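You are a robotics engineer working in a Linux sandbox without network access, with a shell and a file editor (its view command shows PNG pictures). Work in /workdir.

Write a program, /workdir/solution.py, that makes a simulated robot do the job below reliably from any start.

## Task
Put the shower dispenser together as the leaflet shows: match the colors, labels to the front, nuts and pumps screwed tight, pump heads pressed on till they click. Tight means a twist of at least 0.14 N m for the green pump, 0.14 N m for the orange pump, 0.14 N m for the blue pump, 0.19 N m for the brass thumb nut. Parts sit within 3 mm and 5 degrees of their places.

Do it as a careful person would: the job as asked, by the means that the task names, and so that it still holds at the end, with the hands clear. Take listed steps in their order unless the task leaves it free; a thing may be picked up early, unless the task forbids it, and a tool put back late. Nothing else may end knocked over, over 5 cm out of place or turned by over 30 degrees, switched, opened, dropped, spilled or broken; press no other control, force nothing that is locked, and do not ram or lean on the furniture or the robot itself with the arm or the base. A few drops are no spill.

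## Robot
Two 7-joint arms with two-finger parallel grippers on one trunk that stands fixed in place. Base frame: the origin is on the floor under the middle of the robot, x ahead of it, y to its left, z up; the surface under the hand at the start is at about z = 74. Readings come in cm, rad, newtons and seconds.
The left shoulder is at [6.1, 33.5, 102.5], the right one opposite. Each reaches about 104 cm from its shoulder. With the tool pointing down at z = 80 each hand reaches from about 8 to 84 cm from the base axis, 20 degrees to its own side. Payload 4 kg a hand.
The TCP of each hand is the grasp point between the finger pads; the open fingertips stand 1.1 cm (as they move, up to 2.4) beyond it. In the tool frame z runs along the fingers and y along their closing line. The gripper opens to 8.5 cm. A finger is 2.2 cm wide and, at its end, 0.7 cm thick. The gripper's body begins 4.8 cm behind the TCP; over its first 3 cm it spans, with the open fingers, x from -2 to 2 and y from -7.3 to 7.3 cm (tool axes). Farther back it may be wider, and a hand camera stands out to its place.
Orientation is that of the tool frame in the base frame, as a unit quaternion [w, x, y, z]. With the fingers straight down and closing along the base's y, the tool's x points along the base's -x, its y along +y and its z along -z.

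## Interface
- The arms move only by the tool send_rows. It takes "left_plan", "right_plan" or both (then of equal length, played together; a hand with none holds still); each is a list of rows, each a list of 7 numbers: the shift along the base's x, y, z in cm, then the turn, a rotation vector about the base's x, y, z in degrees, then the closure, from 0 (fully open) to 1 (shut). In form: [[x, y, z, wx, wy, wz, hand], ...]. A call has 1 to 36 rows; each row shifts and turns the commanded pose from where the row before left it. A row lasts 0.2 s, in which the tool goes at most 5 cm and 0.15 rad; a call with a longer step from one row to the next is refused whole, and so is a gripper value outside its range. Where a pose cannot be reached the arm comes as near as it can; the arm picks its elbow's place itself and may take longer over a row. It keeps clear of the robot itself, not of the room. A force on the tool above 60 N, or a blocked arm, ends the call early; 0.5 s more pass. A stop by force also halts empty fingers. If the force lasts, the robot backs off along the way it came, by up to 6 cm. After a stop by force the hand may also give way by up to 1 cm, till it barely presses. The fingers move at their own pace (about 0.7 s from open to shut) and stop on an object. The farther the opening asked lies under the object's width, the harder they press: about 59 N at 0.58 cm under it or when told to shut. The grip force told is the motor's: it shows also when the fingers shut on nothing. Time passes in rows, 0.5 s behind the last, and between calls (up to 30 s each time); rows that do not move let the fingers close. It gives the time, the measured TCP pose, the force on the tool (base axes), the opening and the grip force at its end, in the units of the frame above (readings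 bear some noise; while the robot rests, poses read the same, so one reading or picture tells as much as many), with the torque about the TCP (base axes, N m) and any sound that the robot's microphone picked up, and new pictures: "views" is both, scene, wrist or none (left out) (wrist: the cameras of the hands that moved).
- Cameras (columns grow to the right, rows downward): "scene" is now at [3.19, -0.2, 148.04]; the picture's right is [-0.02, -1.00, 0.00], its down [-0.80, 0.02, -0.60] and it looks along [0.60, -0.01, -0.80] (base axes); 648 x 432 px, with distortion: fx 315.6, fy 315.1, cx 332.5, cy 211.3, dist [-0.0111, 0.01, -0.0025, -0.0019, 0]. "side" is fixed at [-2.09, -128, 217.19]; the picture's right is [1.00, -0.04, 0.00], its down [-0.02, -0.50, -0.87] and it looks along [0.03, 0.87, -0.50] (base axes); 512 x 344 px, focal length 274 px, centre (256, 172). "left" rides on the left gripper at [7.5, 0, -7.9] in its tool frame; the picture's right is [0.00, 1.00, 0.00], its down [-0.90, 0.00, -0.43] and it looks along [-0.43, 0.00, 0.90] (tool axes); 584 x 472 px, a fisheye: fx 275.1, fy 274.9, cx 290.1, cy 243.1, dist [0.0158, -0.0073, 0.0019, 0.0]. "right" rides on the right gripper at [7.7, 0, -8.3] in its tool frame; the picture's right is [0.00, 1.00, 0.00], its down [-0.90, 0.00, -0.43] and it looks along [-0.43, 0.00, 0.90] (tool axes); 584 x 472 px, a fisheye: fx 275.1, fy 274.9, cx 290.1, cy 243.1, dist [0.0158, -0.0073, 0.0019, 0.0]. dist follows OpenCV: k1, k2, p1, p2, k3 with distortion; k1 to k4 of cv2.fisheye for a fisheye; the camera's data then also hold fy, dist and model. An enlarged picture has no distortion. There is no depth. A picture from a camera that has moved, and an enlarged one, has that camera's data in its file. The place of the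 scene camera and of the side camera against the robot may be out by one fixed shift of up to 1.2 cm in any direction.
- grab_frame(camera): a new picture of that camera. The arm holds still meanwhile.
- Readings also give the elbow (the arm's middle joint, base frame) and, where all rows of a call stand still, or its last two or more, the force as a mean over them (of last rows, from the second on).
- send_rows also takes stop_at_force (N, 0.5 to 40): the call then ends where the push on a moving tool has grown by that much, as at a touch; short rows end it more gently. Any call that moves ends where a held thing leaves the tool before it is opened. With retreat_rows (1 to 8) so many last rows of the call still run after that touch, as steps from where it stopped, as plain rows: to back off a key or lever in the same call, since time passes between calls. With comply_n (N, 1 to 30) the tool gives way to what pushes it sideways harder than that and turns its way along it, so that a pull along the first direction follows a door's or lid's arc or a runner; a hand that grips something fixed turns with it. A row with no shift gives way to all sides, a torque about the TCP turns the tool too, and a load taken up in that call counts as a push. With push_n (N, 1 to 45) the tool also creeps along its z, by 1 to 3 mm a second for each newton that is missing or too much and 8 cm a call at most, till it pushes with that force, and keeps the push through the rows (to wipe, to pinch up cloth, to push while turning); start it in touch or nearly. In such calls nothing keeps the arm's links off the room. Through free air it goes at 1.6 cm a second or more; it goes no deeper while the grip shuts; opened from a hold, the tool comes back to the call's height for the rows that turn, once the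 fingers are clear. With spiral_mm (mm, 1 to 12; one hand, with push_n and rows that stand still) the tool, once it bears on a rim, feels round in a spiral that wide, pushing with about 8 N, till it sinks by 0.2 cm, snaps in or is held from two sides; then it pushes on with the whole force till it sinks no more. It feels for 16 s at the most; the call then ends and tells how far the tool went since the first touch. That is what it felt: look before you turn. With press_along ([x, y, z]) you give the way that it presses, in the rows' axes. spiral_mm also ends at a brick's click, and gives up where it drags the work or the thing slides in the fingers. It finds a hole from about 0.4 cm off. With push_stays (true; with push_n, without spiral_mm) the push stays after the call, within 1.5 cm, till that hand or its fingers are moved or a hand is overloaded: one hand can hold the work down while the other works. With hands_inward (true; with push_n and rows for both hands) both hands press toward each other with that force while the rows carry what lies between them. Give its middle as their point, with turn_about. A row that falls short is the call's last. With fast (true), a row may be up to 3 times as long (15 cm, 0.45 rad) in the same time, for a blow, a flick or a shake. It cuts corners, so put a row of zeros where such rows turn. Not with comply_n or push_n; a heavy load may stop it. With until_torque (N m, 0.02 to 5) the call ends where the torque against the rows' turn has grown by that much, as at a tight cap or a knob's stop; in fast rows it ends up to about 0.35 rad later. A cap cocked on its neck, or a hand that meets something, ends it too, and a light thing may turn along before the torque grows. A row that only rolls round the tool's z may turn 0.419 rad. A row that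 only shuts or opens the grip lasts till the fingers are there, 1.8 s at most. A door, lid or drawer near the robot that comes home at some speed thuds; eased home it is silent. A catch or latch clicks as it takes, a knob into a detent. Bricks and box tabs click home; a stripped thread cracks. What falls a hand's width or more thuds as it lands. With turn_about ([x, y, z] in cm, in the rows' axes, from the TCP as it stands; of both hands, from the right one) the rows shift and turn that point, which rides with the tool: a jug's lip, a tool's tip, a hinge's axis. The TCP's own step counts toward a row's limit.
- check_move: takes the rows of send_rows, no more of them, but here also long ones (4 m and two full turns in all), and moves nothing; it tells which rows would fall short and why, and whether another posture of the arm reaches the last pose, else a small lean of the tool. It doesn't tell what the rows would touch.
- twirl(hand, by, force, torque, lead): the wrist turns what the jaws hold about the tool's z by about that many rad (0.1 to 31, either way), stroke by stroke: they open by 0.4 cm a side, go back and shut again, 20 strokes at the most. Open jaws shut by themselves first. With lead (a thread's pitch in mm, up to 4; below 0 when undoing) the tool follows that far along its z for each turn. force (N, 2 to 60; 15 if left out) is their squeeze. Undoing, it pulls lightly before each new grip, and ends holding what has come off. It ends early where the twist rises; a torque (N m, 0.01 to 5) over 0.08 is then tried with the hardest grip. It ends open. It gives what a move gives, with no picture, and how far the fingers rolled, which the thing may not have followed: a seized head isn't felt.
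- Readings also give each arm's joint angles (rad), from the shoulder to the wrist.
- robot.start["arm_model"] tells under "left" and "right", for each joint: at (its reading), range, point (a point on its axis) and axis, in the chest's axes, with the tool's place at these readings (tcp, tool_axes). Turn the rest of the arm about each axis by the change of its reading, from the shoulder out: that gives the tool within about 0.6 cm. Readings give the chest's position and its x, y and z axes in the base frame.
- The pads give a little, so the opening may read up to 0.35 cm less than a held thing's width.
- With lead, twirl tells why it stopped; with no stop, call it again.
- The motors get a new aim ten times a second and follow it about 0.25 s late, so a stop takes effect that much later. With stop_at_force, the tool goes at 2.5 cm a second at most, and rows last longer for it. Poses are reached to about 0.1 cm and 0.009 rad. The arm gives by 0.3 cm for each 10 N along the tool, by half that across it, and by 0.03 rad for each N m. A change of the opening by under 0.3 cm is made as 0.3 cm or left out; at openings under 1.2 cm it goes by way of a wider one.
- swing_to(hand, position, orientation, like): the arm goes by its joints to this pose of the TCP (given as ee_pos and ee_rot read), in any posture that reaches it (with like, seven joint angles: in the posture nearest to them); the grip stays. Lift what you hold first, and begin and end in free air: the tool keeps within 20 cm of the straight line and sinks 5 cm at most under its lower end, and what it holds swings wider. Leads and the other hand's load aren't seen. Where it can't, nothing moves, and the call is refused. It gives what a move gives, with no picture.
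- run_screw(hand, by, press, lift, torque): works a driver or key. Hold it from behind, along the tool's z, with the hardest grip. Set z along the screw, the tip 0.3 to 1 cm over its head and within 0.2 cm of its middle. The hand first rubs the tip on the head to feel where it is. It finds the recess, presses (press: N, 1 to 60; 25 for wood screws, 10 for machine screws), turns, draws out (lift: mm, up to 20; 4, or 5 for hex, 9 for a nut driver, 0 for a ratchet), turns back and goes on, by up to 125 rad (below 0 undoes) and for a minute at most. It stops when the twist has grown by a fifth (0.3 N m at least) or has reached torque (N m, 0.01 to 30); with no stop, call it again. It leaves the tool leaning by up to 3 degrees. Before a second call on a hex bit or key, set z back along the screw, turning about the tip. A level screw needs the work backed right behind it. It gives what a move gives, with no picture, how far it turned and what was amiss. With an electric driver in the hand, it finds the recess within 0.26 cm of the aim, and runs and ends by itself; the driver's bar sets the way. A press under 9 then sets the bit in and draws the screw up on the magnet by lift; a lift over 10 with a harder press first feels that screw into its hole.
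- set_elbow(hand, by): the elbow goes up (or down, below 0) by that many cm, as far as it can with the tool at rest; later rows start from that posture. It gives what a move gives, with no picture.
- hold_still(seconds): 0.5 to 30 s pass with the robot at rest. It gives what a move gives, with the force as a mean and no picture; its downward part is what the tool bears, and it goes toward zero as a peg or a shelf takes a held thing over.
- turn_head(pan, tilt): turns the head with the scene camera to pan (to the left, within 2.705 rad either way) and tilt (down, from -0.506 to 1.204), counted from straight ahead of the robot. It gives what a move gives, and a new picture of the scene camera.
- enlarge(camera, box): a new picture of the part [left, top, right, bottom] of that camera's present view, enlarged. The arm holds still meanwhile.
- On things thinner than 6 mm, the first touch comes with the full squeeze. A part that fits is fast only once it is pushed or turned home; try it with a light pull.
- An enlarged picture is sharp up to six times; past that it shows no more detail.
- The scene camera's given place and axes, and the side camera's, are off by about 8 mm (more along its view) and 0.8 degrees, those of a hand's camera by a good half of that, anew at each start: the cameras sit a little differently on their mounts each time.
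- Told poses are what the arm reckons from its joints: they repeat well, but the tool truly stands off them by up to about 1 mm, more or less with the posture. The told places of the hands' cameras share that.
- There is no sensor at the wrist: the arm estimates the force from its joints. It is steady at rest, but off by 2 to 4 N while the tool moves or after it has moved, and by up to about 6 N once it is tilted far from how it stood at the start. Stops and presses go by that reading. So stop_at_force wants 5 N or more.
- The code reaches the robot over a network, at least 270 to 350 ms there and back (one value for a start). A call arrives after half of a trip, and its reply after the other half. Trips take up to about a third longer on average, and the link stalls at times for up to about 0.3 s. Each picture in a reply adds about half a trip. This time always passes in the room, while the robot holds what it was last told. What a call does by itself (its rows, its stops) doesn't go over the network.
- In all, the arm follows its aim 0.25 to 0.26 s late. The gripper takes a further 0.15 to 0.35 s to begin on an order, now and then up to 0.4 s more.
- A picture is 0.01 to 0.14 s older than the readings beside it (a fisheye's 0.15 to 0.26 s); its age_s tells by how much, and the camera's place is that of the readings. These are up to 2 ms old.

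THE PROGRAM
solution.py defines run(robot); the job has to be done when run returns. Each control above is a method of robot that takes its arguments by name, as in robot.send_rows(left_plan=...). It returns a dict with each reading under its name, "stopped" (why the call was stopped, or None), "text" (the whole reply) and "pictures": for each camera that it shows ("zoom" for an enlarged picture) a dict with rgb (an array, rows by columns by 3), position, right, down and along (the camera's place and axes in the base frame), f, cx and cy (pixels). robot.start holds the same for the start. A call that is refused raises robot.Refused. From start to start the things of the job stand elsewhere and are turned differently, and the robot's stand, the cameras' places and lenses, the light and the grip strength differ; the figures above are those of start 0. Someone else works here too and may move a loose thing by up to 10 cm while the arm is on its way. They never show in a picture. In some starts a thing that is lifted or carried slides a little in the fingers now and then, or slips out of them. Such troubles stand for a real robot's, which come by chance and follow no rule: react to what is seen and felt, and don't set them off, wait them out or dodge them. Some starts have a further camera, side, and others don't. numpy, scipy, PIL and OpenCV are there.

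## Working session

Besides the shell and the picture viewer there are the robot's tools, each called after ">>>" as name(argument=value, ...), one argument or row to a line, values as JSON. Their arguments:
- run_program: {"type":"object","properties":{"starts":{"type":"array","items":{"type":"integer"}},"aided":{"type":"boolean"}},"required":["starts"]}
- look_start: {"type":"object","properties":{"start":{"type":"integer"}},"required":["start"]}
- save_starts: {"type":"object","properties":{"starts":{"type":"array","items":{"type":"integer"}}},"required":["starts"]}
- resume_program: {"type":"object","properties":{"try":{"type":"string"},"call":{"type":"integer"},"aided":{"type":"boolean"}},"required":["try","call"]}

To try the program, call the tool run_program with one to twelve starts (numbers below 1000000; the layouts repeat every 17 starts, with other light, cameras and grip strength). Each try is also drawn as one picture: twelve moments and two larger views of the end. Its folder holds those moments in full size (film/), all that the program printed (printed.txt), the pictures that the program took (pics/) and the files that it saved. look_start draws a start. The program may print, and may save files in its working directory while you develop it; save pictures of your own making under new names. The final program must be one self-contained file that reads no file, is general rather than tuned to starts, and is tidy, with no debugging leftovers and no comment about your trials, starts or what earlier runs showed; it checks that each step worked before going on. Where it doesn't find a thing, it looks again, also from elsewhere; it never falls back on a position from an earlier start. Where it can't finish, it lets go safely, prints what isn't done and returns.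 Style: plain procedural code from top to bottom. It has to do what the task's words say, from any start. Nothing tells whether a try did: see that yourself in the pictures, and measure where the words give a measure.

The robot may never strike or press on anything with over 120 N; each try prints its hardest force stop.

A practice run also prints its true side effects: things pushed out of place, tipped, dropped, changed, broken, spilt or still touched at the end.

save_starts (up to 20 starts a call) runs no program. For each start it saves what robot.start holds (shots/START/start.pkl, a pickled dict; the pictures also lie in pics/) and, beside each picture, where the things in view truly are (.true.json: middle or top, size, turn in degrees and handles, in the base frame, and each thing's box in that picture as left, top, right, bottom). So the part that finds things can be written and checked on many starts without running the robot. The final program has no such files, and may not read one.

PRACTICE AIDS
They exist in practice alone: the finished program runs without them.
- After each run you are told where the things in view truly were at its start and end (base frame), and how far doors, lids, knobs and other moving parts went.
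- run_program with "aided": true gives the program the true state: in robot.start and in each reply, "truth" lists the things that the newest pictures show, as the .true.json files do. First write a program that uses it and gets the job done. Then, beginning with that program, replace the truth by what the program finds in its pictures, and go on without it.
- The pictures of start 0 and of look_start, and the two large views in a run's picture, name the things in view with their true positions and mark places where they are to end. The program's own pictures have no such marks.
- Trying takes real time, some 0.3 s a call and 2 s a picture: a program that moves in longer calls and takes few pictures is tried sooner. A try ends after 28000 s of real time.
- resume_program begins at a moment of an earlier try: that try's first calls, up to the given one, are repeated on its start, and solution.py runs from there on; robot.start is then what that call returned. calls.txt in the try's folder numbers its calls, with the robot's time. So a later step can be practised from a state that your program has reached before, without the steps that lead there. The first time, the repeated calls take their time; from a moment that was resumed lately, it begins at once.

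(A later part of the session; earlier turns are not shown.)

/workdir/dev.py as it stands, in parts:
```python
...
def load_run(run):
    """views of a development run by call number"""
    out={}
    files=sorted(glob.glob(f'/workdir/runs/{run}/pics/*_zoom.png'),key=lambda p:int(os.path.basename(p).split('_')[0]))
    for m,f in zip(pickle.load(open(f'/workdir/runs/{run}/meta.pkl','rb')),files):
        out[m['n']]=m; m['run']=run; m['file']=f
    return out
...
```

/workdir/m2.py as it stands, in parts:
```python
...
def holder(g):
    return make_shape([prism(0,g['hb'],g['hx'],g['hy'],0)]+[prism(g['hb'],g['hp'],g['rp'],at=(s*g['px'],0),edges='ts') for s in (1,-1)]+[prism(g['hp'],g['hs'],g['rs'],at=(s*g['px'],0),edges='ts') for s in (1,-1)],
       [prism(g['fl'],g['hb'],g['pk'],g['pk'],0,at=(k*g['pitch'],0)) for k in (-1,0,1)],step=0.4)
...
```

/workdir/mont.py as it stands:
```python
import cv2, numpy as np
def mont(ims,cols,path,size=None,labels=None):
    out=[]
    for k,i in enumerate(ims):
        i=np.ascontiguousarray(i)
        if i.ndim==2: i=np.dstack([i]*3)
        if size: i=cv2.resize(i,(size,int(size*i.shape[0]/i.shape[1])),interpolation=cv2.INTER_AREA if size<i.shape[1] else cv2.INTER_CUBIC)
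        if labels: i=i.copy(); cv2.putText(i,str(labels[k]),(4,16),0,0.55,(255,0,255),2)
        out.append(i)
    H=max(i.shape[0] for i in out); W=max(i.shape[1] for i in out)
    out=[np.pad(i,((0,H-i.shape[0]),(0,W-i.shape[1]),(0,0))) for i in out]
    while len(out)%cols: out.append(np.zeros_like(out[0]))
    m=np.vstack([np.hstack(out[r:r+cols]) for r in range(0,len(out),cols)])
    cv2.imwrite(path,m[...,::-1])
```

>>> run_program(
  starts=[1709,1710,1711,1713],
)

```text
start 1709: the program ran to its end; ended at 1874 s after 410 calls; force stops 0; side effects: none; picture: runs/026_start1709/film.png
truly, at the start (base frame, cm): dispenser holder middle [50.7, -6.2, 80.6], turned -19.0 degrees; green shampoo bottle middle [58.2, 25.6, 80.6], turned 48.0 degrees; orange conditioner bottle middle [55.1, 9.4, 80.6], turned -72.0 degrees; blue body wash bottle middle [63.9, 7.3, 80.6], turned 180.0 degrees; lock bar middle [44.1, 24.0, 74.4], turned -80.0 degrees; green pump middle [71.4, -41.4, 82.1], turned -97.0 degrees; pump head middle [51.8, -20.4, 74.9], turned 105.0 degrees; orange pump middle [72.6, -31.1, 82.1], turned -97.0 degrees; pump head middle [60.9, -24.8, 74.9], turned -117.0 degrees; blue pump middle [72.0, -36.2, 82.1], turned -97.0 degrees; pump head middle [57.3, -40.4, 74.9], turned -52.0 degrees; brass thumb nut middle [43.5, -27.8, 74.7], turned -77.0 degrees; brass thumb nut middle [40.0, -36.1, 74.7], turned -120.0 degrees; shower dispenser leaflet middle [79.7, -3.1, 87.3], turned -88.0 degrees; pump drying stand middle [72.0, -36.2, 79.0], turned -97.0 degrees
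truly, at the end (base frame, cm): dispenser holder middle [50.7, -6.2, 80.6], turned -19.0 degrees; green shampoo bottle middle [44.8, -4.3, 81.4], turned -18.0 degrees; orange conditioner bottle middle [50.7, -6.3, 81.4], turned -19.0 degrees; blue body wash bottle middle [56.5, -8.2, 81.4], turned -19.0 degrees; lock bar middle [50.7, -6.2, 85.6], turned -19.0 degrees; green pump middle [44.8, -4.3, 84.5], turned -16.0 degrees; pump head middle [56.1, -9.5, 90.3], turned -19.0 degrees; orange pump middle [50.7, -6.3, 84.5], turned -145.0 degrees; pump head middle [44.4, -5.5, 90.3], turned -18.0 degrees; blue pump middle [56.5, -8.2, 84.6], turned -100.0 degrees; pump head middle [50.3, -7.5, 90.3], turned -19.0 degrees; brass thumb nut middle [40.1, -2.7, 86.8], turned -74.0 degrees; brass thumb nut middle [61.3, -9.8, 86.8], turned -134.0 degrees; pump drying stand middle [72.0, -36.2, 79.0], turned -97.0 degrees
Trouble: the green bottle slipped out of the left hand.
Trouble: cannot make out how the green pump rests.
Trouble: cannot make out the orange head in the right hand.
The dispenser is together.

start 1710: the program ran to its end; ended at 1653 s after 361 calls; force stops 0; side effects: none; picture: runs/026_start1710/film.png
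truly, at the start (base frame, cm): dispenser holder middle [60.8, 5.3, 80.6], turned -71.0 degrees; green shampoo bottle middle [38.8, 26.5, 80.6], turned 106.0 degrees; orange conditioner bottle middle [42.2, 4.0, 80.6], turned -79.0 degrees; blue body wash bottle middle [70.2, 29.4, 80.6], turned -128.0 degrees; lock bar middle [47.1, 29.3, 74.4], turned -93.0 degrees; green pump middle [63.6, -27.7, 82.1], turned -91.0 degrees; pump head middle [52.7, -12.1, 74.9], turned -104.0 degrees; orange pump middle [63.8, -17.3, 82.1], turned -91.0 degrees; pump head middle [52.8, -23.7, 74.9], turned 35.0 degrees; blue pump middle [63.7, -22.5, 82.1], turned -91.0 degrees; pump head middle [50.6, -34.9, 74.9], turned -139.0 degrees; brass thumb nut middle [40.0, -10.5, 74.7], turned -78.0 degrees; brass thumb nut middle [41.2, -32.9, 74.7], turned -111.0 degrees; pump drying stand middle [63.7, -22.5, 79.0], turned -91.0 degrees; shower dispenser leaflet middle [80.8, -3.5, 87.3], turned -88.0 degrees
truly, at the end (base frame, cm): dispenser holder middle [60.8, 5.3, 80.6], turned -71.0 degrees; green shampoo bottle middle [58.7, 11.2, 81.4], turned -70.0 degrees; orange conditioner bottle middle [60.8, 5.4, 81.4], turned -71.0 degrees; blue body wash bottle middle [62.8, -0.6, 81.4], turned -71.0 degrees; lock bar middle [60.9, 5.3, 85.6], turned -71.0 degrees; green pump middle [58.7, 11.2, 84.5], turned -71.0 degrees; pump head middle [57.5, 10.8, 90.3], turned -72.0 degrees; orange pump middle [60.8, 5.4, 84.6], turned -115.0 degrees; pump head middle [61.6, -1.0, 90.3], turned -71.0 degrees; blue pump middle [62.8, -0.6, 84.5], turned -111.0 degrees; pump head middle [59.6, 4.9, 90.3], turned -71.0 degrees; brass thumb nut middle [64.5, -5.3, 86.8], turned 54.0 degrees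; brass thumb nut middle [57.2, 15.9, 86.8], turned 16.0 degrees; pump drying stand middle [63.7, -22.5, 79.0], turned -91.0 degrees
Trouble: the second nut slipped out of the right hand.
The dispenser is together.

start 1711: the program ran to its end; ended at 1428 s after 304 calls; force stops 0; side effects: none; picture: runs/026_start1711/film.png
truly, at the start (base frame, cm): dispenser holder middle [51.9, -3.5, 80.6], turned -157.0 degrees; green shampoo bottle middle [54.7, 21.7, 80.6], turned 133.0 degrees; orange conditioner bottle middle [67.8, 38.6, 80.6], turned 124.0 degrees; blue body wash bottle middle [55.5, 34.9, 80.6], turned -29.0 degrees; lock bar middle [42.8, 29.4, 74.4], turned -105.0 degrees; green pump middle [62.6, -30.4, 82.1], turned -90.0 degrees; pump head middle [49.0, -14.8, 74.9], turned -89.0 degrees; orange pump middle [62.7, -20.0, 82.1], turned -90.0 degrees; pump head middle [48.1, -25.6, 74.9], turned -94.0 degrees; blue pump middle [62.7, -25.2, 82.1], turned -90.0 degrees; pump head middle [47.1, -32.5, 74.9], turned -118.0 degrees; brass thumb nut middle [40.8, -22.1, 74.7], turned 150.0 degrees; brass thumb nut middle [39.6, -27.2, 74.7], turned 5.0 degrees; pump drying stand middle [62.7, -25.2, 79.0], turned -90.0 degrees; shower dispenser leaflet middle [77.9, 12.2, 87.3], turned -91.0 degrees
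truly, at the end (base frame, cm): dispenser holder middle [51.9, -3.5, 80.6], turned -156.0 degrees; green shampoo bottle middle [57.5, -1.1, 81.4], turned -156.0 degrees; orange conditioner bottle middle [51.8, -3.5, 81.4], turned -156.0 degrees; blue body wash bottle middle [46.1, -5.9, 81.4], turned -156.0 degrees; lock bar middle [51.9, -3.4, 85.6], turned -156.0 degrees; green pump middle [57.5, -1.1, 84.5], turned 9.0 degrees; pump head middle [45.6, -4.8, 90.3], turned -156.0 degrees; orange pump middle [51.8, -3.5, 84.5], turned -157.0 degrees; pump head middle [57.0, 0.1, 90.3], turned -157.0 degrees; blue pump middle [46.1, -5.9, 84.5], turned -67.0 degrees; pump head middle [51.3, -2.3, 90.3], turned -157.0 degrees; brass thumb nut middle [41.6, -8.0, 86.8], turned 160.0 degrees; brass thumb nut middle [62.1, 1.0, 86.8], turned -44.0 degrees; pump drying stand middle [62.7, -25.2, 79.0], turned -90.0 degrees; shower dispenser leaflet middle [77.9, 12.2, 87.3], turned -91.0 degrees
The dispenser is together.

start 1713: the program ran to its end; ended at 1752 s after 381 calls; force stops 0; side effects: none; picture: runs/026_start1713/film.png
truly, at the start (base frame, cm): dispenser holder middle [54.8, -8.4, 80.6], turned -93.0 degrees; green shampoo bottle middle [65.6, -13.0, 80.6], turned 58.0 degrees; orange conditioner bottle middle [54.9, 16.7, 80.6], turned -44.0 degrees; blue body wash bottle middle [74.5, 24.7, 80.6], turned 97.0 degrees; lock bar middle [45.6, -6.8, 74.4], turned -89.0 degrees; green pump middle [66.5, -49.0, 82.1], turned -89.0 degrees; pump head middle [52.8, -27.3, 74.9], turned -99.0 degrees; orange pump middle [66.4, -38.6, 82.1], turned -89.0 degrees; pump head middle [56.1, -34.6, 74.9], turned 94.0 degrees;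 blue pump middle [66.4, -43.8, 82.1], turned -89.0 degrees; pump head middle [56.9, -44.6, 74.9], turned 125.0 degrees; brass thumb nut middle [44.1, -29.9, 74.7], turned -58.0 degrees; brass thumb nut middle [49.4, -40.7, 74.7], turned -116.0 degrees; shower dispenser leaflet middle [80.4, -10.0, 87.3], turned -90.0 degrees; pump drying stand middle [66.4, -43.8, 79.0], turned -89.0 degrees
truly, at the end (base frame, cm): dispenser holder middle [54.8, -8.4, 80.6], turned -93.0 degrees; green shampoo bottle middle [55.1, -2.3, 81.4], turned -93.0 degrees; orange conditioner bottle middle [54.8, -8.4, 81.4], turned -92.0 degrees; blue body wash bottle middle [54.5, -14.6, 81.4], turned -92.0 degrees; lock bar middle [54.9, -8.3, 85.6], turned 88.0 degrees; green pump middle [55.1, -2.3, 84.5], turned 42.0 degrees; pump head middle [53.2, -14.5, 90.4], turned -93.0 degrees; orange pump middle [54.8, -8.4, 84.6], turned 69.0 degrees; pump head middle [53.8, -2.2, 90.3], turned -94.0 degrees; blue pump middle [54.5, -14.6, 84.5], turned -2.0 degrees; pump head middle [53.5, -8.3, 90.3], turned -93.0 degrees; brass thumb nut middle [55.3, 2.8, 86.8], turned -14.0 degrees; brass thumb nut middle [54.3, -19.6, 86.8], turned -53.0 degrees; pump drying stand middle [66.4, -43.8, 79.0], turned -89.0 degrees
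Trouble: the bar slipped out of the right hand.
Trouble: the bar slipped out of the left hand.
The dispenser is together.
```

```bash
cd /workdir; cmp solution.py final_b.py && echo same; ls runs | tail -4; ls runs/026_start1709/pics | grep png | tr '\n' ' ' | sed 's/_zoom.png//g' | cut -c1-700; awk '{print $1,$2,$4}' runs/026_start1709/calls.txt | grep -E "twirl|swing" | tr '\n' ';' | cut -c1-1500
```

```text
same
026_start1709
026_start1710
026_start1711
026_start1713
000_left.png 000_right.png 000_scene.png 000_side.png 009 011 014 016 023 025 028 030 038 049 051 054 059 061 064 069 072 074 079 085 091 093 096 102 108 110 116 122 127 131 137 142 148 153 159 169 175 181 188 194 199 206 212 218 225 227 229 231 237 239 241 245 247 249 253 258 267 274 280 286 291 300 306 312 317 323 332 338 344 349 354 362 365 369 379 381 384 388 390 392 395 398 401 405 416 419 422 425 431 441 444 448 456 
2 9.8 swing_to;4 19.8 swing_to;14 46.5 swing_to;24 103.1 swing_to;33 124.0 swing_to;41 148.9 swing_to;49 202.7 swing_to;88 310.4 swing_to;106 364.5 swing_to;121 406.1 swing_to;135 438.7 swing_to;140 511.4 twirl;145 588.4 twirl;150 632.7 twirl;151 644.8 twirl;156 658.2 swing_to;173 755.3 twirl;178 829.4 twirl;183 884.3 twirl;184 896.7 twirl;195 929.7 swing_to;204 956.1 swing_to;224 1036.6 swing_to;229 1113.3 twirl;235 1145.2 twirl;236 1158.4 twirl;241 1171.8 swing_to;255 1206.1 swing_to;260 1280.0 twirl;265 1311.0 twirl;266 1323.8 twirl;271 1337.9 swing_to;285 1371.4 swing_to;290 1448.4 twirl;295 1479.2 twirl;296 1491.8 twirl;301 1505.0 swing_to;330 1590.0 swing_to;339 1616.5 swing_to;410 1873.9 swing_to;
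```

View /workdir/runs/026_start1709/film.png

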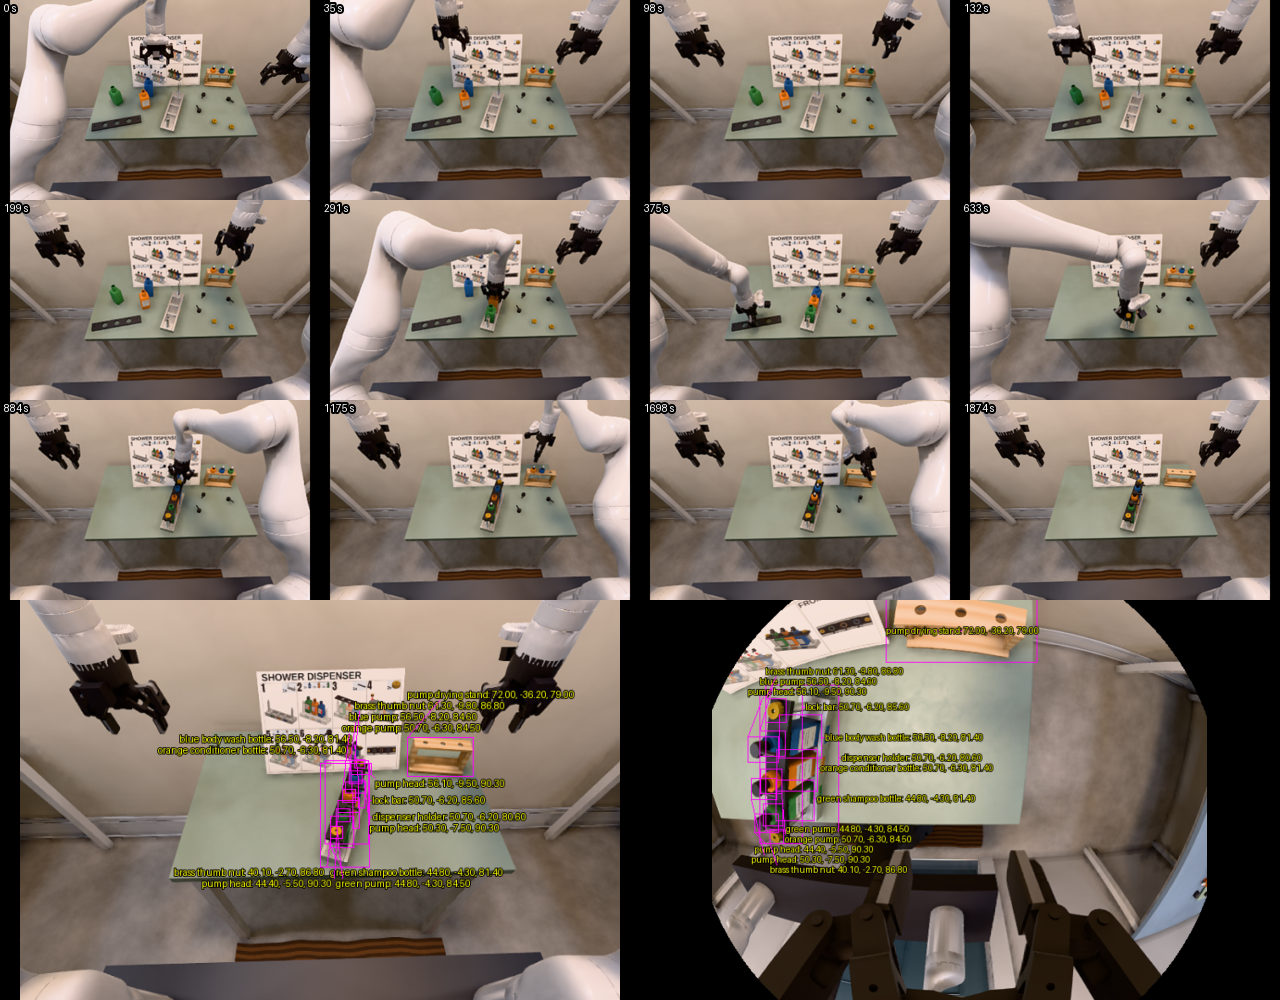

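```bash
cd /workdir && sed -n '318,332p' runs/026_start1709/calls.txt | tr '\n' ';'; python3 - <<'E'
import cv2
from mont import mont
ns=[206,212,218,225,227,229,231,237,239,241,354,362,365,369,379,381]
mont([cv2.imread(f'runs/026_start1709/pics/{n:03d}_zoom.png')[...,::-1] for n in ns],4,'pics/p1709.png',size=330,labels=ns)
E
```

```text
318 1555.4 s send_rows;319 1555.8 s enlarge;320 1561.8 s send_rows;321 1563.5 s send_rows;322 1567.4 s send_rows;323 1567.7 s enlarge;324 1572.6 s send_rows;325 1577.9 s send_rows;326 1582.0 s send_rows;327 1583.5 s send_rows;328 1585.5 s send_rows;329 1587.7 s send_rows;330 1590.0 s swing_to;331 1592.1 s send_rows;332 1598.8 s send_rows;
```

View /workdir/pics/p1709.png

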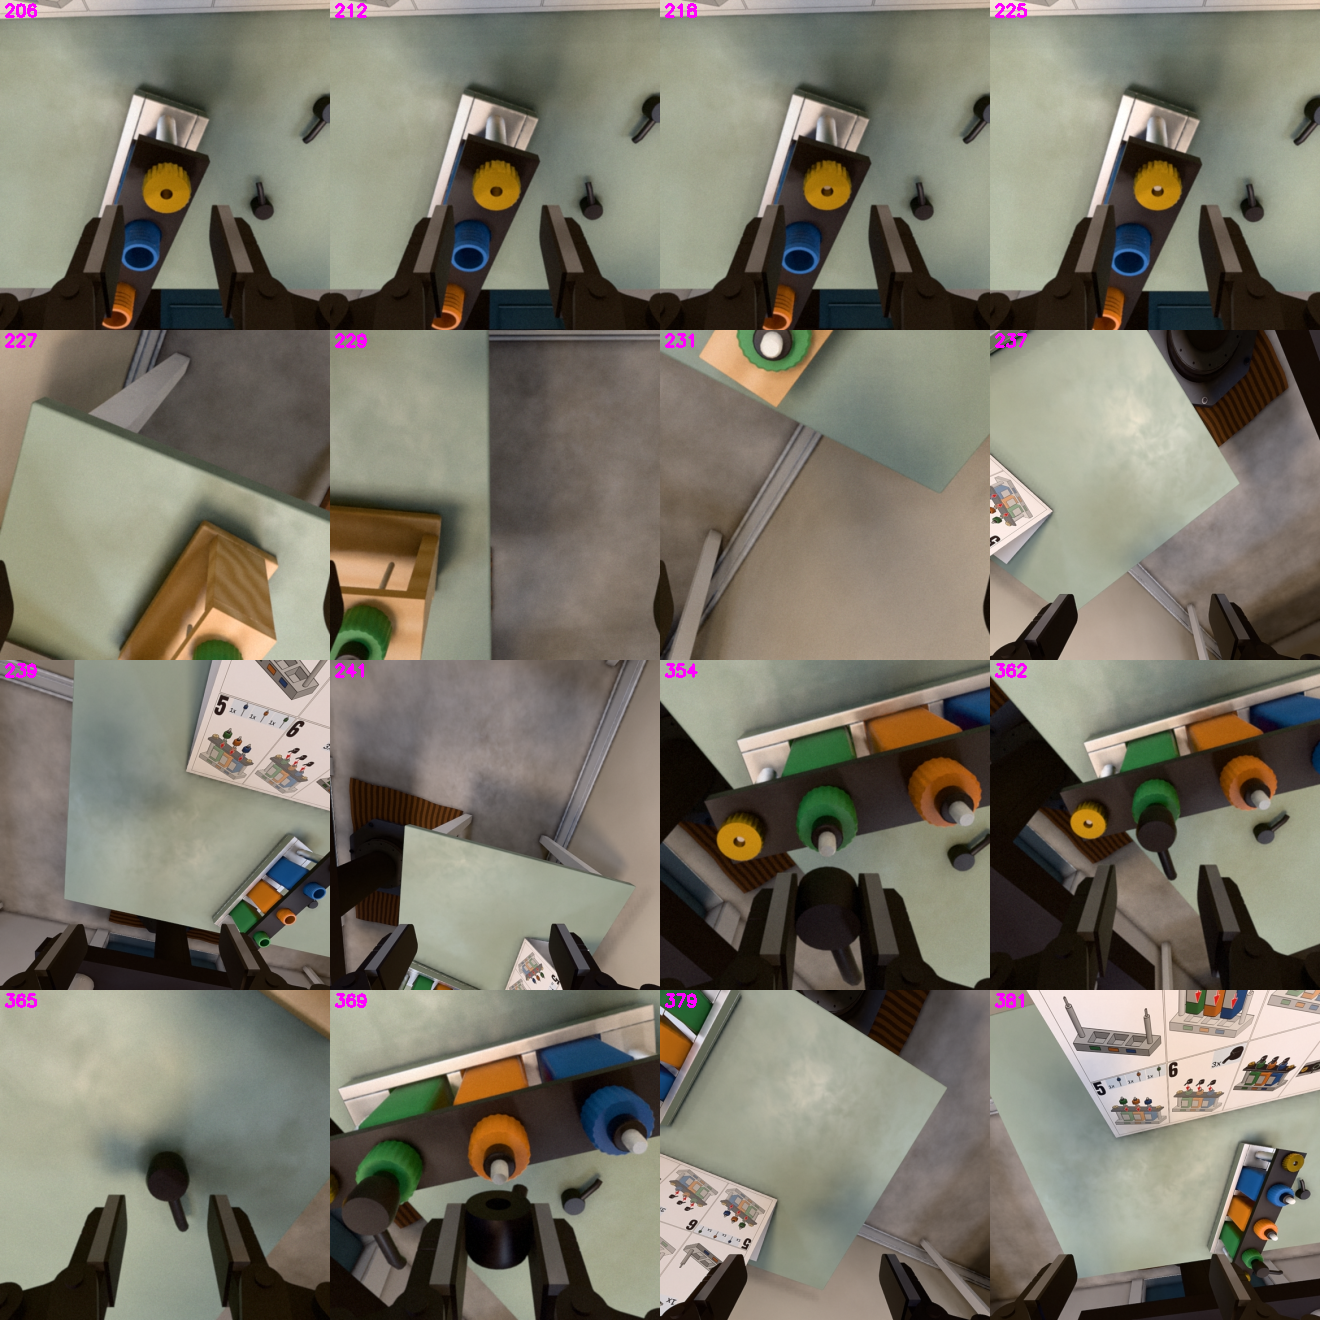

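>>> run_program(
  starts=[1712,1700,1702,1703],
)

```text
start 1712: the program ran to its end; ended at 1474 s after 312 calls; force stops 0; side effects: none; picture: runs/027_start1712/film.png
truly, at the start (base frame, cm): dispenser holder middle [50.9, -1.5, 80.6], turned 146.0 degrees; green shampoo bottle middle [68.8, 26.2, 80.6], turned -3.0 degrees; orange conditioner bottle middle [78.4, 23.5, 80.6], turned -144.0 degrees; blue body wash bottle middle [61.6, 31.9, 80.6], turned -115.0 degrees; lock bar middle [45.2, 24.0, 74.4], turned -110.0 degrees; green pump middle [62.3, -29.0, 82.1], turned -96.0 degrees; pump head middle [42.1, -19.8, 74.9], turned -75.0 degrees; orange pump middle [63.5, -18.6, 82.1], turned -96.0 degrees; pump head middle [51.7, -27.1, 74.9], turned -107.0 degrees; blue pump middle [62.9, -23.8, 82.1], turned -96.0 degrees; pump head middle [42.2, -32.4, 74.9], turned -99.0 degrees; brass thumb nut middle [54.4, -16.5, 74.7], turned 82.0 degrees; brass thumb nut middle [45.6, -27.8, 74.7], turned 7.0 degrees; pump drying stand middle [62.9, -23.8, 79.0], turned -96.0 degrees
truly, at the end (base frame, cm): dispenser holder middle [50.9, -1.5, 80.6], turned 146.0 degrees; green shampoo bottle middle [55.9, -5.0, 81.4], turned 146.0 degrees; orange conditioner bottle middle [50.8, -1.5, 81.4], turned 146.0 degrees; blue body wash bottle middle [45.7, 2.0, 81.4], turned 146.0 degrees; lock bar middle [50.9, -1.5, 85.6], turned 146.0 degrees; green pump middle [55.9, -5.0, 84.6], turned -175.0 degrees; pump head middle [56.7, -4.0, 90.3], turned 145.0 degrees; orange pump middle [50.8, -1.5, 84.5], turned -161.0 degrees; pump head middle [46.4, 3.0, 90.3], turned 146.0 degrees; blue pump middle [45.7, 2.0, 84.5], turned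 -115.0 degrees; pump head middle [51.5, -0.5, 90.3], turned 146.0 degrees; brass thumb nut middle [41.6, 4.7, 86.8], turned -169.0 degrees; brass thumb nut middle [60.1, -7.8, 86.8], turned -71.0 degrees; pump drying stand middle [62.9, -23.8, 79.0], turned -96.0 degrees
The dispenser is together.

start 1700: the program ran to its end; ended at 1434 s after 303 calls; force stops 0; side effects: none; picture: runs/027_start1700/film.png
truly, at the start (base frame, cm): dispenser holder middle [58.2, 4.0, 80.6], turned 93.0 degrees; green shampoo bottle middle [48.0, -1.1, 80.6], turned 38.0 degrees; orange conditioner bottle middle [57.6, 27.9, 80.6], turned 136.0 degrees; blue body wash bottle middle [68.0, 29.8, 80.6], turned 103.0 degrees; lock bar middle [44.9, 27.4, 74.4], turned 113.0 degrees; green pump middle [67.9, -37.6, 82.1], turned -92.0 degrees; pump head middle [42.9, -12.4, 74.9], turned -62.0 degrees; orange pump middle [68.2, -27.2, 82.1], turned -92.0 degrees; pump head middle [47.3, -30.3, 74.9], turned -86.0 degrees; blue pump middle [68.0, -32.4, 82.1], turned -92.0 degrees; pump head middle [47.4, -36.0, 74.9], turned -86.0 degrees; brass thumb nut middle [49.0, -13.2, 74.7], turned -20.0 degrees; brass thumb nut middle [41.6, -20.5, 74.7], turned -107.0 degrees; pump drying stand middle [68.0, -32.4, 79.0], turned -92.0 degrees; shower dispenser leaflet middle [80.2, 1.2, 87.3], turned -92.0 degrees
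truly, at the end (base frame, cm): dispenser holder middle [58.2, 4.0, 80.6], turned 93.0 degrees; green shampoo bottle middle [58.6, -2.2, 81.4], turned 94.0 degrees; orange conditioner bottle middle [58.2, 4.0, 81.4], turned 93.0 degrees; blue body wash bottle middle [58.0, 10.1, 81.4], turned 93.0 degrees; lock bar middle [58.2, 4.0, 85.6], turned 93.0 degrees; green pump middle [58.6, -2.2, 84.6], turned 62.0 degrees; pump head middle [59.5, 4.0, 90.3], turned 92.0 degrees; orange pump middle [58.2, 4.0, 84.5], turned -104.0 degrees; pump head middle [59.8, -2.1, 90.3], turned 94.0 degrees; blue pump middle [58.0, 10.1, 84.5], turned -14.0 degrees; pump head middle [59.3, 10.2, 90.3], turned 93.0 degrees; brass thumb nut middle [58.9, -7.2, 86.8], turned -73.0 degrees; brass thumb nut middle [57.6, 15.2, 86.8], turned -54.0 degrees; pump drying stand middle [68.0, -32.4, 79.0], turned -92.0 degrees
The dispenser is together.

start 1702: the program ran to its end; ended at 1423 s after 301 calls; force stops 0; side effects: none; picture: runs/027_start1702/film.png
truly, at the start (base frame, cm): dispenser holder middle [53.8, -4.9, 80.6], turned 163.0 degrees; green shampoo bottle middle [54.7, 15.7, 80.6], turned -89.0 degrees; orange conditioner bottle middle [62.4, 12.3, 80.6], turned 80.0 degrees; blue body wash bottle middle [67.4, 30.3, 80.6], turned 180.0 degrees; lock bar middle [43.9, 23.8, 74.4], turned -104.0 degrees; green pump middle [69.8, -38.0, 82.1], turned -74.0 degrees; pump head middle [53.9, -17.5, 74.9], turned -81.0 degrees; orange pump middle [66.9, -28.0, 82.1], turned -74.0 degrees; pump head middle [46.8, -25.0, 74.9], turned -85.0 degrees; blue pump middle [68.3, -33.0, 82.1], turned -74.0 degrees; pump head middle [43.2, -30.7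, 74.9], turned -39.0 degrees; brass thumb nut middle [43.0, -15.2, 74.7], turned -99.0 degrees; brass thumb nut middle [47.1, -20.1, 74.7], turned -119.0 degrees; pump drying stand middle [68.3, -33.0, 79.0], turned -74.0 degrees; shower dispenser leaflet middle [80.3, 4.7, 87.3], turned -90.0 degrees
truly, at the end (base frame, cm): dispenser holder middle [53.8, -4.9, 80.6], turned 163.0 degrees; green shampoo bottle middle [59.7, -6.8, 81.4], turned 164.0 degrees; orange conditioner bottle middle [53.7, -5.0, 81.4], turned 164.0 degrees; blue body wash bottle middle [47.8, -3.1, 81.4], turned 162.0 degrees; lock bar middle [53.7, -5.0, 85.6], turned 163.0 degrees; green pump middle [59.7, -6.8, 84.5], turned -16.0 degrees; pump head middle [54.1, -3.7, 90.3], turned 163.0 degrees; orange pump middle [53.7, -5.0, 84.5], turned 0.0 degrees; pump head middle [48.2, -1.9, 90.3], turned 162.0 degrees; blue pump middle [47.8, -3.1, 84.5], turned -92.0 degrees; pump head middle [60.0, -5.6, 90.3], turned 162.0 degrees; brass thumb nut middle [43.1, -1.6, 86.8], turned -135.0 degrees; brass thumb nut middle [64.5, -8.3, 86.8], turned 161.0 degrees; pump drying stand middle [68.3, -33.0, 79.0], turned -74.0 degrees
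The dispenser is together.

start 1703: the program ran to its end; ended at 1367 s after 286 calls; force stops 0; side effects: none; picture: runs/027_start1703/film.png
truly, at the start (base frame, cm): dispenser holder middle [55.5, -5.0, 80.6], turned -90.0 degrees; green shampoo bottle middle [63.8, 15.3, 80.6], turned 55.0 degrees; orange conditioner bottle middle [65.3, -1.0, 80.6], turned -66.0 degrees; blue body wash bottle middle [75.3, 29.8, 80.6], turned 135.0 degrees; lock bar middle [44.9, -2.9, 74.4], turned -94.0 degrees; green pump middle [65.4, -39.0, 82.1], turned -89.0 degrees; pump head middle [66.0, -14.0, 74.9], turned -86.0 degrees; orange pump middle [65.2, -28.6, 82.1], turned -89.0 degrees; pump head middle [46.4, -22.4, 74.9], turned -83.0 degrees; blue pump middle [65.3, -33.8, 82.1], turned -89.0 degrees; pump head middle [48.4, -39.0, 74.9], turned 95.0 degrees; brass thumb nut middle [42.8, -27.7, 74.7], turned -81.0 degrees; brass thumb nut middle [47.6, -32.2, 74.7], turned 86.0 degrees; pump drying stand middle [65.3, -33.8, 79.0], turned -89.0 degrees
truly, at the end (base frame, cm): dispenser holder middle [55.5, -5.0, 80.6], turned -90.0 degrees; green shampoo bottle middle [55.4, 1.2, 81.4], turned -90.0 degrees; orange conditioner bottle middle [55.4, -5.0, 81.4], turned -90.0 degrees; blue body wash bottle middle [55.4, -11.2, 81.4], turned -90.0 degrees; lock bar middle [55.5, -5.1, 85.6], turned -90.0 degrees; green pump middle [55.4, 1.2, 84.5], turned -104.0 degrees; pump head middle [54.1, -5.0, 90.3], turned -90.0 degrees; orange pump middle [55.4, -5.0, 84.5], turned -119.0 degrees; pump head middle [54.1, -11.2, 90.3], turned -90.0 degrees; blue pump middle [55.4, -11.2, 84.5], turned -29.0 degrees; pump head middle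 [54.2, 1.2, 90.3], turned -90.0 degrees; brass thumb nut middle [55.5, -16.2, 86.8], turned -61.0 degrees; brass thumb nut middle [55.5, 6.2, 86.8], turned 152.0 degrees; pump drying stand middle [65.3, -33.8, 79.0], turned -89.0 degrees
The dispenser is together.
```

```bash
cd /workdir && for d in runs/02[567]_start17*; do cmp -s $d/solution.py solution.py && echo -n "same " || echo -n "DIFFERENT "; done; echo; grep -nE "open\(|pickle|truth|import " solution.py; python3 - <<'E'
import numpy as np
# holder(x,y,turn); bottles g,o,b (x,y,turn); bar; heads (x,y,turn); nuts (x,y)
D={1715:[(58.4,3.5,118),[(61.2,-2.0,118),(58.3,3.4,118),(55.4,9.0,118)],(58.5,3.5,118),[(62.3,-1.4,117),(56.6,9.6,118),(59.4,4.0,118)],[(53.2,13.4),(63.6,-6.5)]],
1716:[(57.9,0,-100),[(58.8,6.0,-100),(57.8,-.1,-100),(56.7,-6.1,-100)],(57.8,0,80),[(56.5,.1,-100),(57.6,6.2,-100),(55.5,-5.9,-100)],[(56.0,-11.1),(59.8,11.0)]],
1701:[(53.8,-1.7,-164),[(59.7,.2,-163),(53.7,-1.6,-163),(47.9,-3.3,-164)],(53.7,-1.6,17),[(59.3,1.4,-164),(53.4,-.4,-163),(47.5,-2.1,-164)],[(43.0,-4.8),(64.5,1.5)]],
1708:[(61.4,-2.1,-85),[(60.8,4.1,-84),(61.5,-2.1,-85),(61.9,-8.2,-85)],(61.4,-2.0,-85),[(60.7,-8.3,-85),(59.5,4.0,-84),(60.2,-2.2,-85)],[(62.5,-13.3),(60.4,9.0)]],
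1709:[(50.7,-6.2,-19),[(44.8,-4.3,-18),(50.7,-6.3,-19),(56.5,-8.2,-19)],(50.7,-6.2,-19),[(56.1,-9.5,-19),(44.4,-5.5,-18),(50.3,-7.5,-19)],[(40.1,-2.7),(61.3,-9.8)]],
1710:[(60.8,5.3,-71),[(58.7,11.2,-70),(60.8,5.4,-71),(62.8,-.6,-71)],(60.9,5.3,-71),[(57.5,10.8,-72),(61.6,-1.0,-71),(59.6,4.9,-71)],[(64.5,-5.3),(57.2,15.9)]],
1711:[(51.9,-3.5,-156),[(57.5,-1.1,-156),(51.8,-3.5,-156),(46.1,-5.9,-156)],(51.9,-3.4,-156),[(45.6,-4.8,-156),(57.0,.1,-157),(51.3,-2.3,-157)],[(41.6,-8.0),(62.1,1.0)]],
1713:[(54.8,-8.4,-93),[(55.1,-2.3,-93),(54.8,-8.4,-92),(54.5,-14.6,-92)],(54.9,-8.3,88),[(53.2,-14.5,-93),(53.8,-2.2,-94),(53.5,-8.3,-93)],[(55.3,2.8),(54.3,-19.6)]],
1712:[(50.9,-1.5,146),[(55.9,-5.0,146),(50.8,-1.5,146),(45.7,2.0,146)],(50.9,-1.5,146),[(56.7,-4.0,145),(46.4,3.0,146),(51.5,-.5,146)],[(41.6,4.7),(60.1,-7.8)]],
1700:[(58.2,4.0,93),[(58.6,-2.2,94),(58.2,4.0,93),(58.0,10.1,93)],(58.2,4.0,93),[(59.5,4.0,92),(59.8,-2.1,94),(59.3,10.2,93)],[(58.9,-7.2),(57.6,15.2)]],
1702:[(53.8,-4.9,163),[(59.7,-6.8,164),(53.7,-5.0,164),(47.8,-3.1,162)],(53.7,-5.0,163),[(54.1,-3.7,163),(48.2,-1.9,162),(60.0,-5.6,162)],[(43.1,-1.6),(64.5,-8.3)]],
1703:[(55.5,-5.0,-90),[(55.4,1.2,-90),(55.4,-5.0,-90),(55.4,-11.2,-90)],(55.5,-5.1,-90),[(54.1,-5.0,-90),(54.1,-11.2,-90),(54.2,1.2,-90)],[(55.5,-16.2),(55.5,6.2)]]}
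w=lambda a,p=360:abs((a+p/2)%p-p/2)
for n,(h,B,bar,H,N) in D.items():
    loc=lambda p:complex(p[0]-h[0],p[1]-h[1])*np.exp(-1j*np.radians(h[2]))
    e=[abs(loc(b)-x) for b,x in zip(B,(-6.2,0,6.2))]+[abs(loc(bar))]+[min(abs(loc(p)-complex(x,-1.3)) for x in (-6.2,0,6.2)) for p in H]+[min(abs(loc(p)-x) for x in (-11.2,11.2)) for p in N]
    print(n,f'worst {10*max(e):.1f} mm',max([w(p[2]-h[2]) for p in B+H]+[w(bar[2]-h[2],180)]),'deg')
E
cat runs/02[567]_start17*/printed.txt | sort | uniq -c
```

```text
same same same same same same same same same same same same 
6:from functools import cache
7:from itertools import permutations, product
9:import cv2
10:import numpy as np
11:from scipy.spatial import cKDTree
12:from scipy.spatial.transform import Rotation
1328:def bring_into_open(name, wanted):
1351:            bring_into_open(name, way)
1715 worst 1.8 mm 1.0 deg
1716 worst 2.1 mm 0.0 deg
1701 worst 2.0 mm 1.0 deg
1708 worst 1.3 mm 1.0 deg
1709 worst 1.5 mm 1.0 deg
1710 worst 1.0 mm 1.0 deg
1711 worst 1.8 mm 1.0 deg
1713 worst 1.4 mm 1.0 deg
1712 worst 1.5 mm 1.0 deg
1700 worst 1.5 mm 1.0 deg
1702 worst 1.7 mm 1.0 deg
1703 worst 1.0 mm 0.0 deg
     12 The dispenser is together.
      1 Trouble: cannot make out how the green pump rests.
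      1 Trouble: cannot make out the orange head in the right hand.
      1 Trouble: the bar slipped out of the left hand.
      1 Trouble: the bar slipped out of the right hand.
      1 Trouble: the first nut is not where it should be.
      1 Trouble: the first nut slipped out of the right hand.
      1 Trouble: the green bottle slipped out of the left hand.
      1 Trouble: the second nut slipped out of the right hand.
```

View /workdir/runs/027_start1703/film.png

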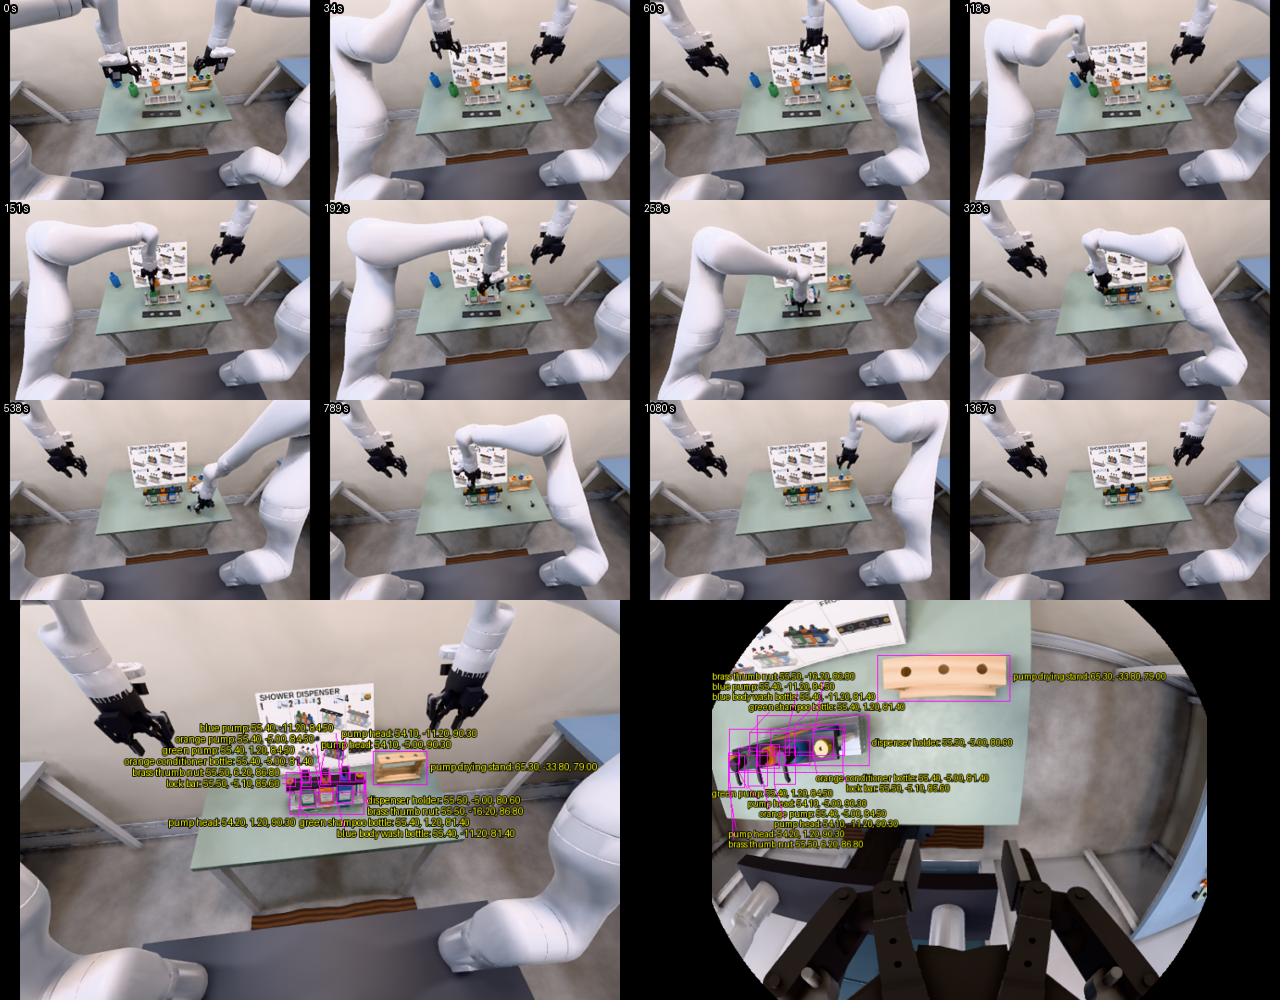

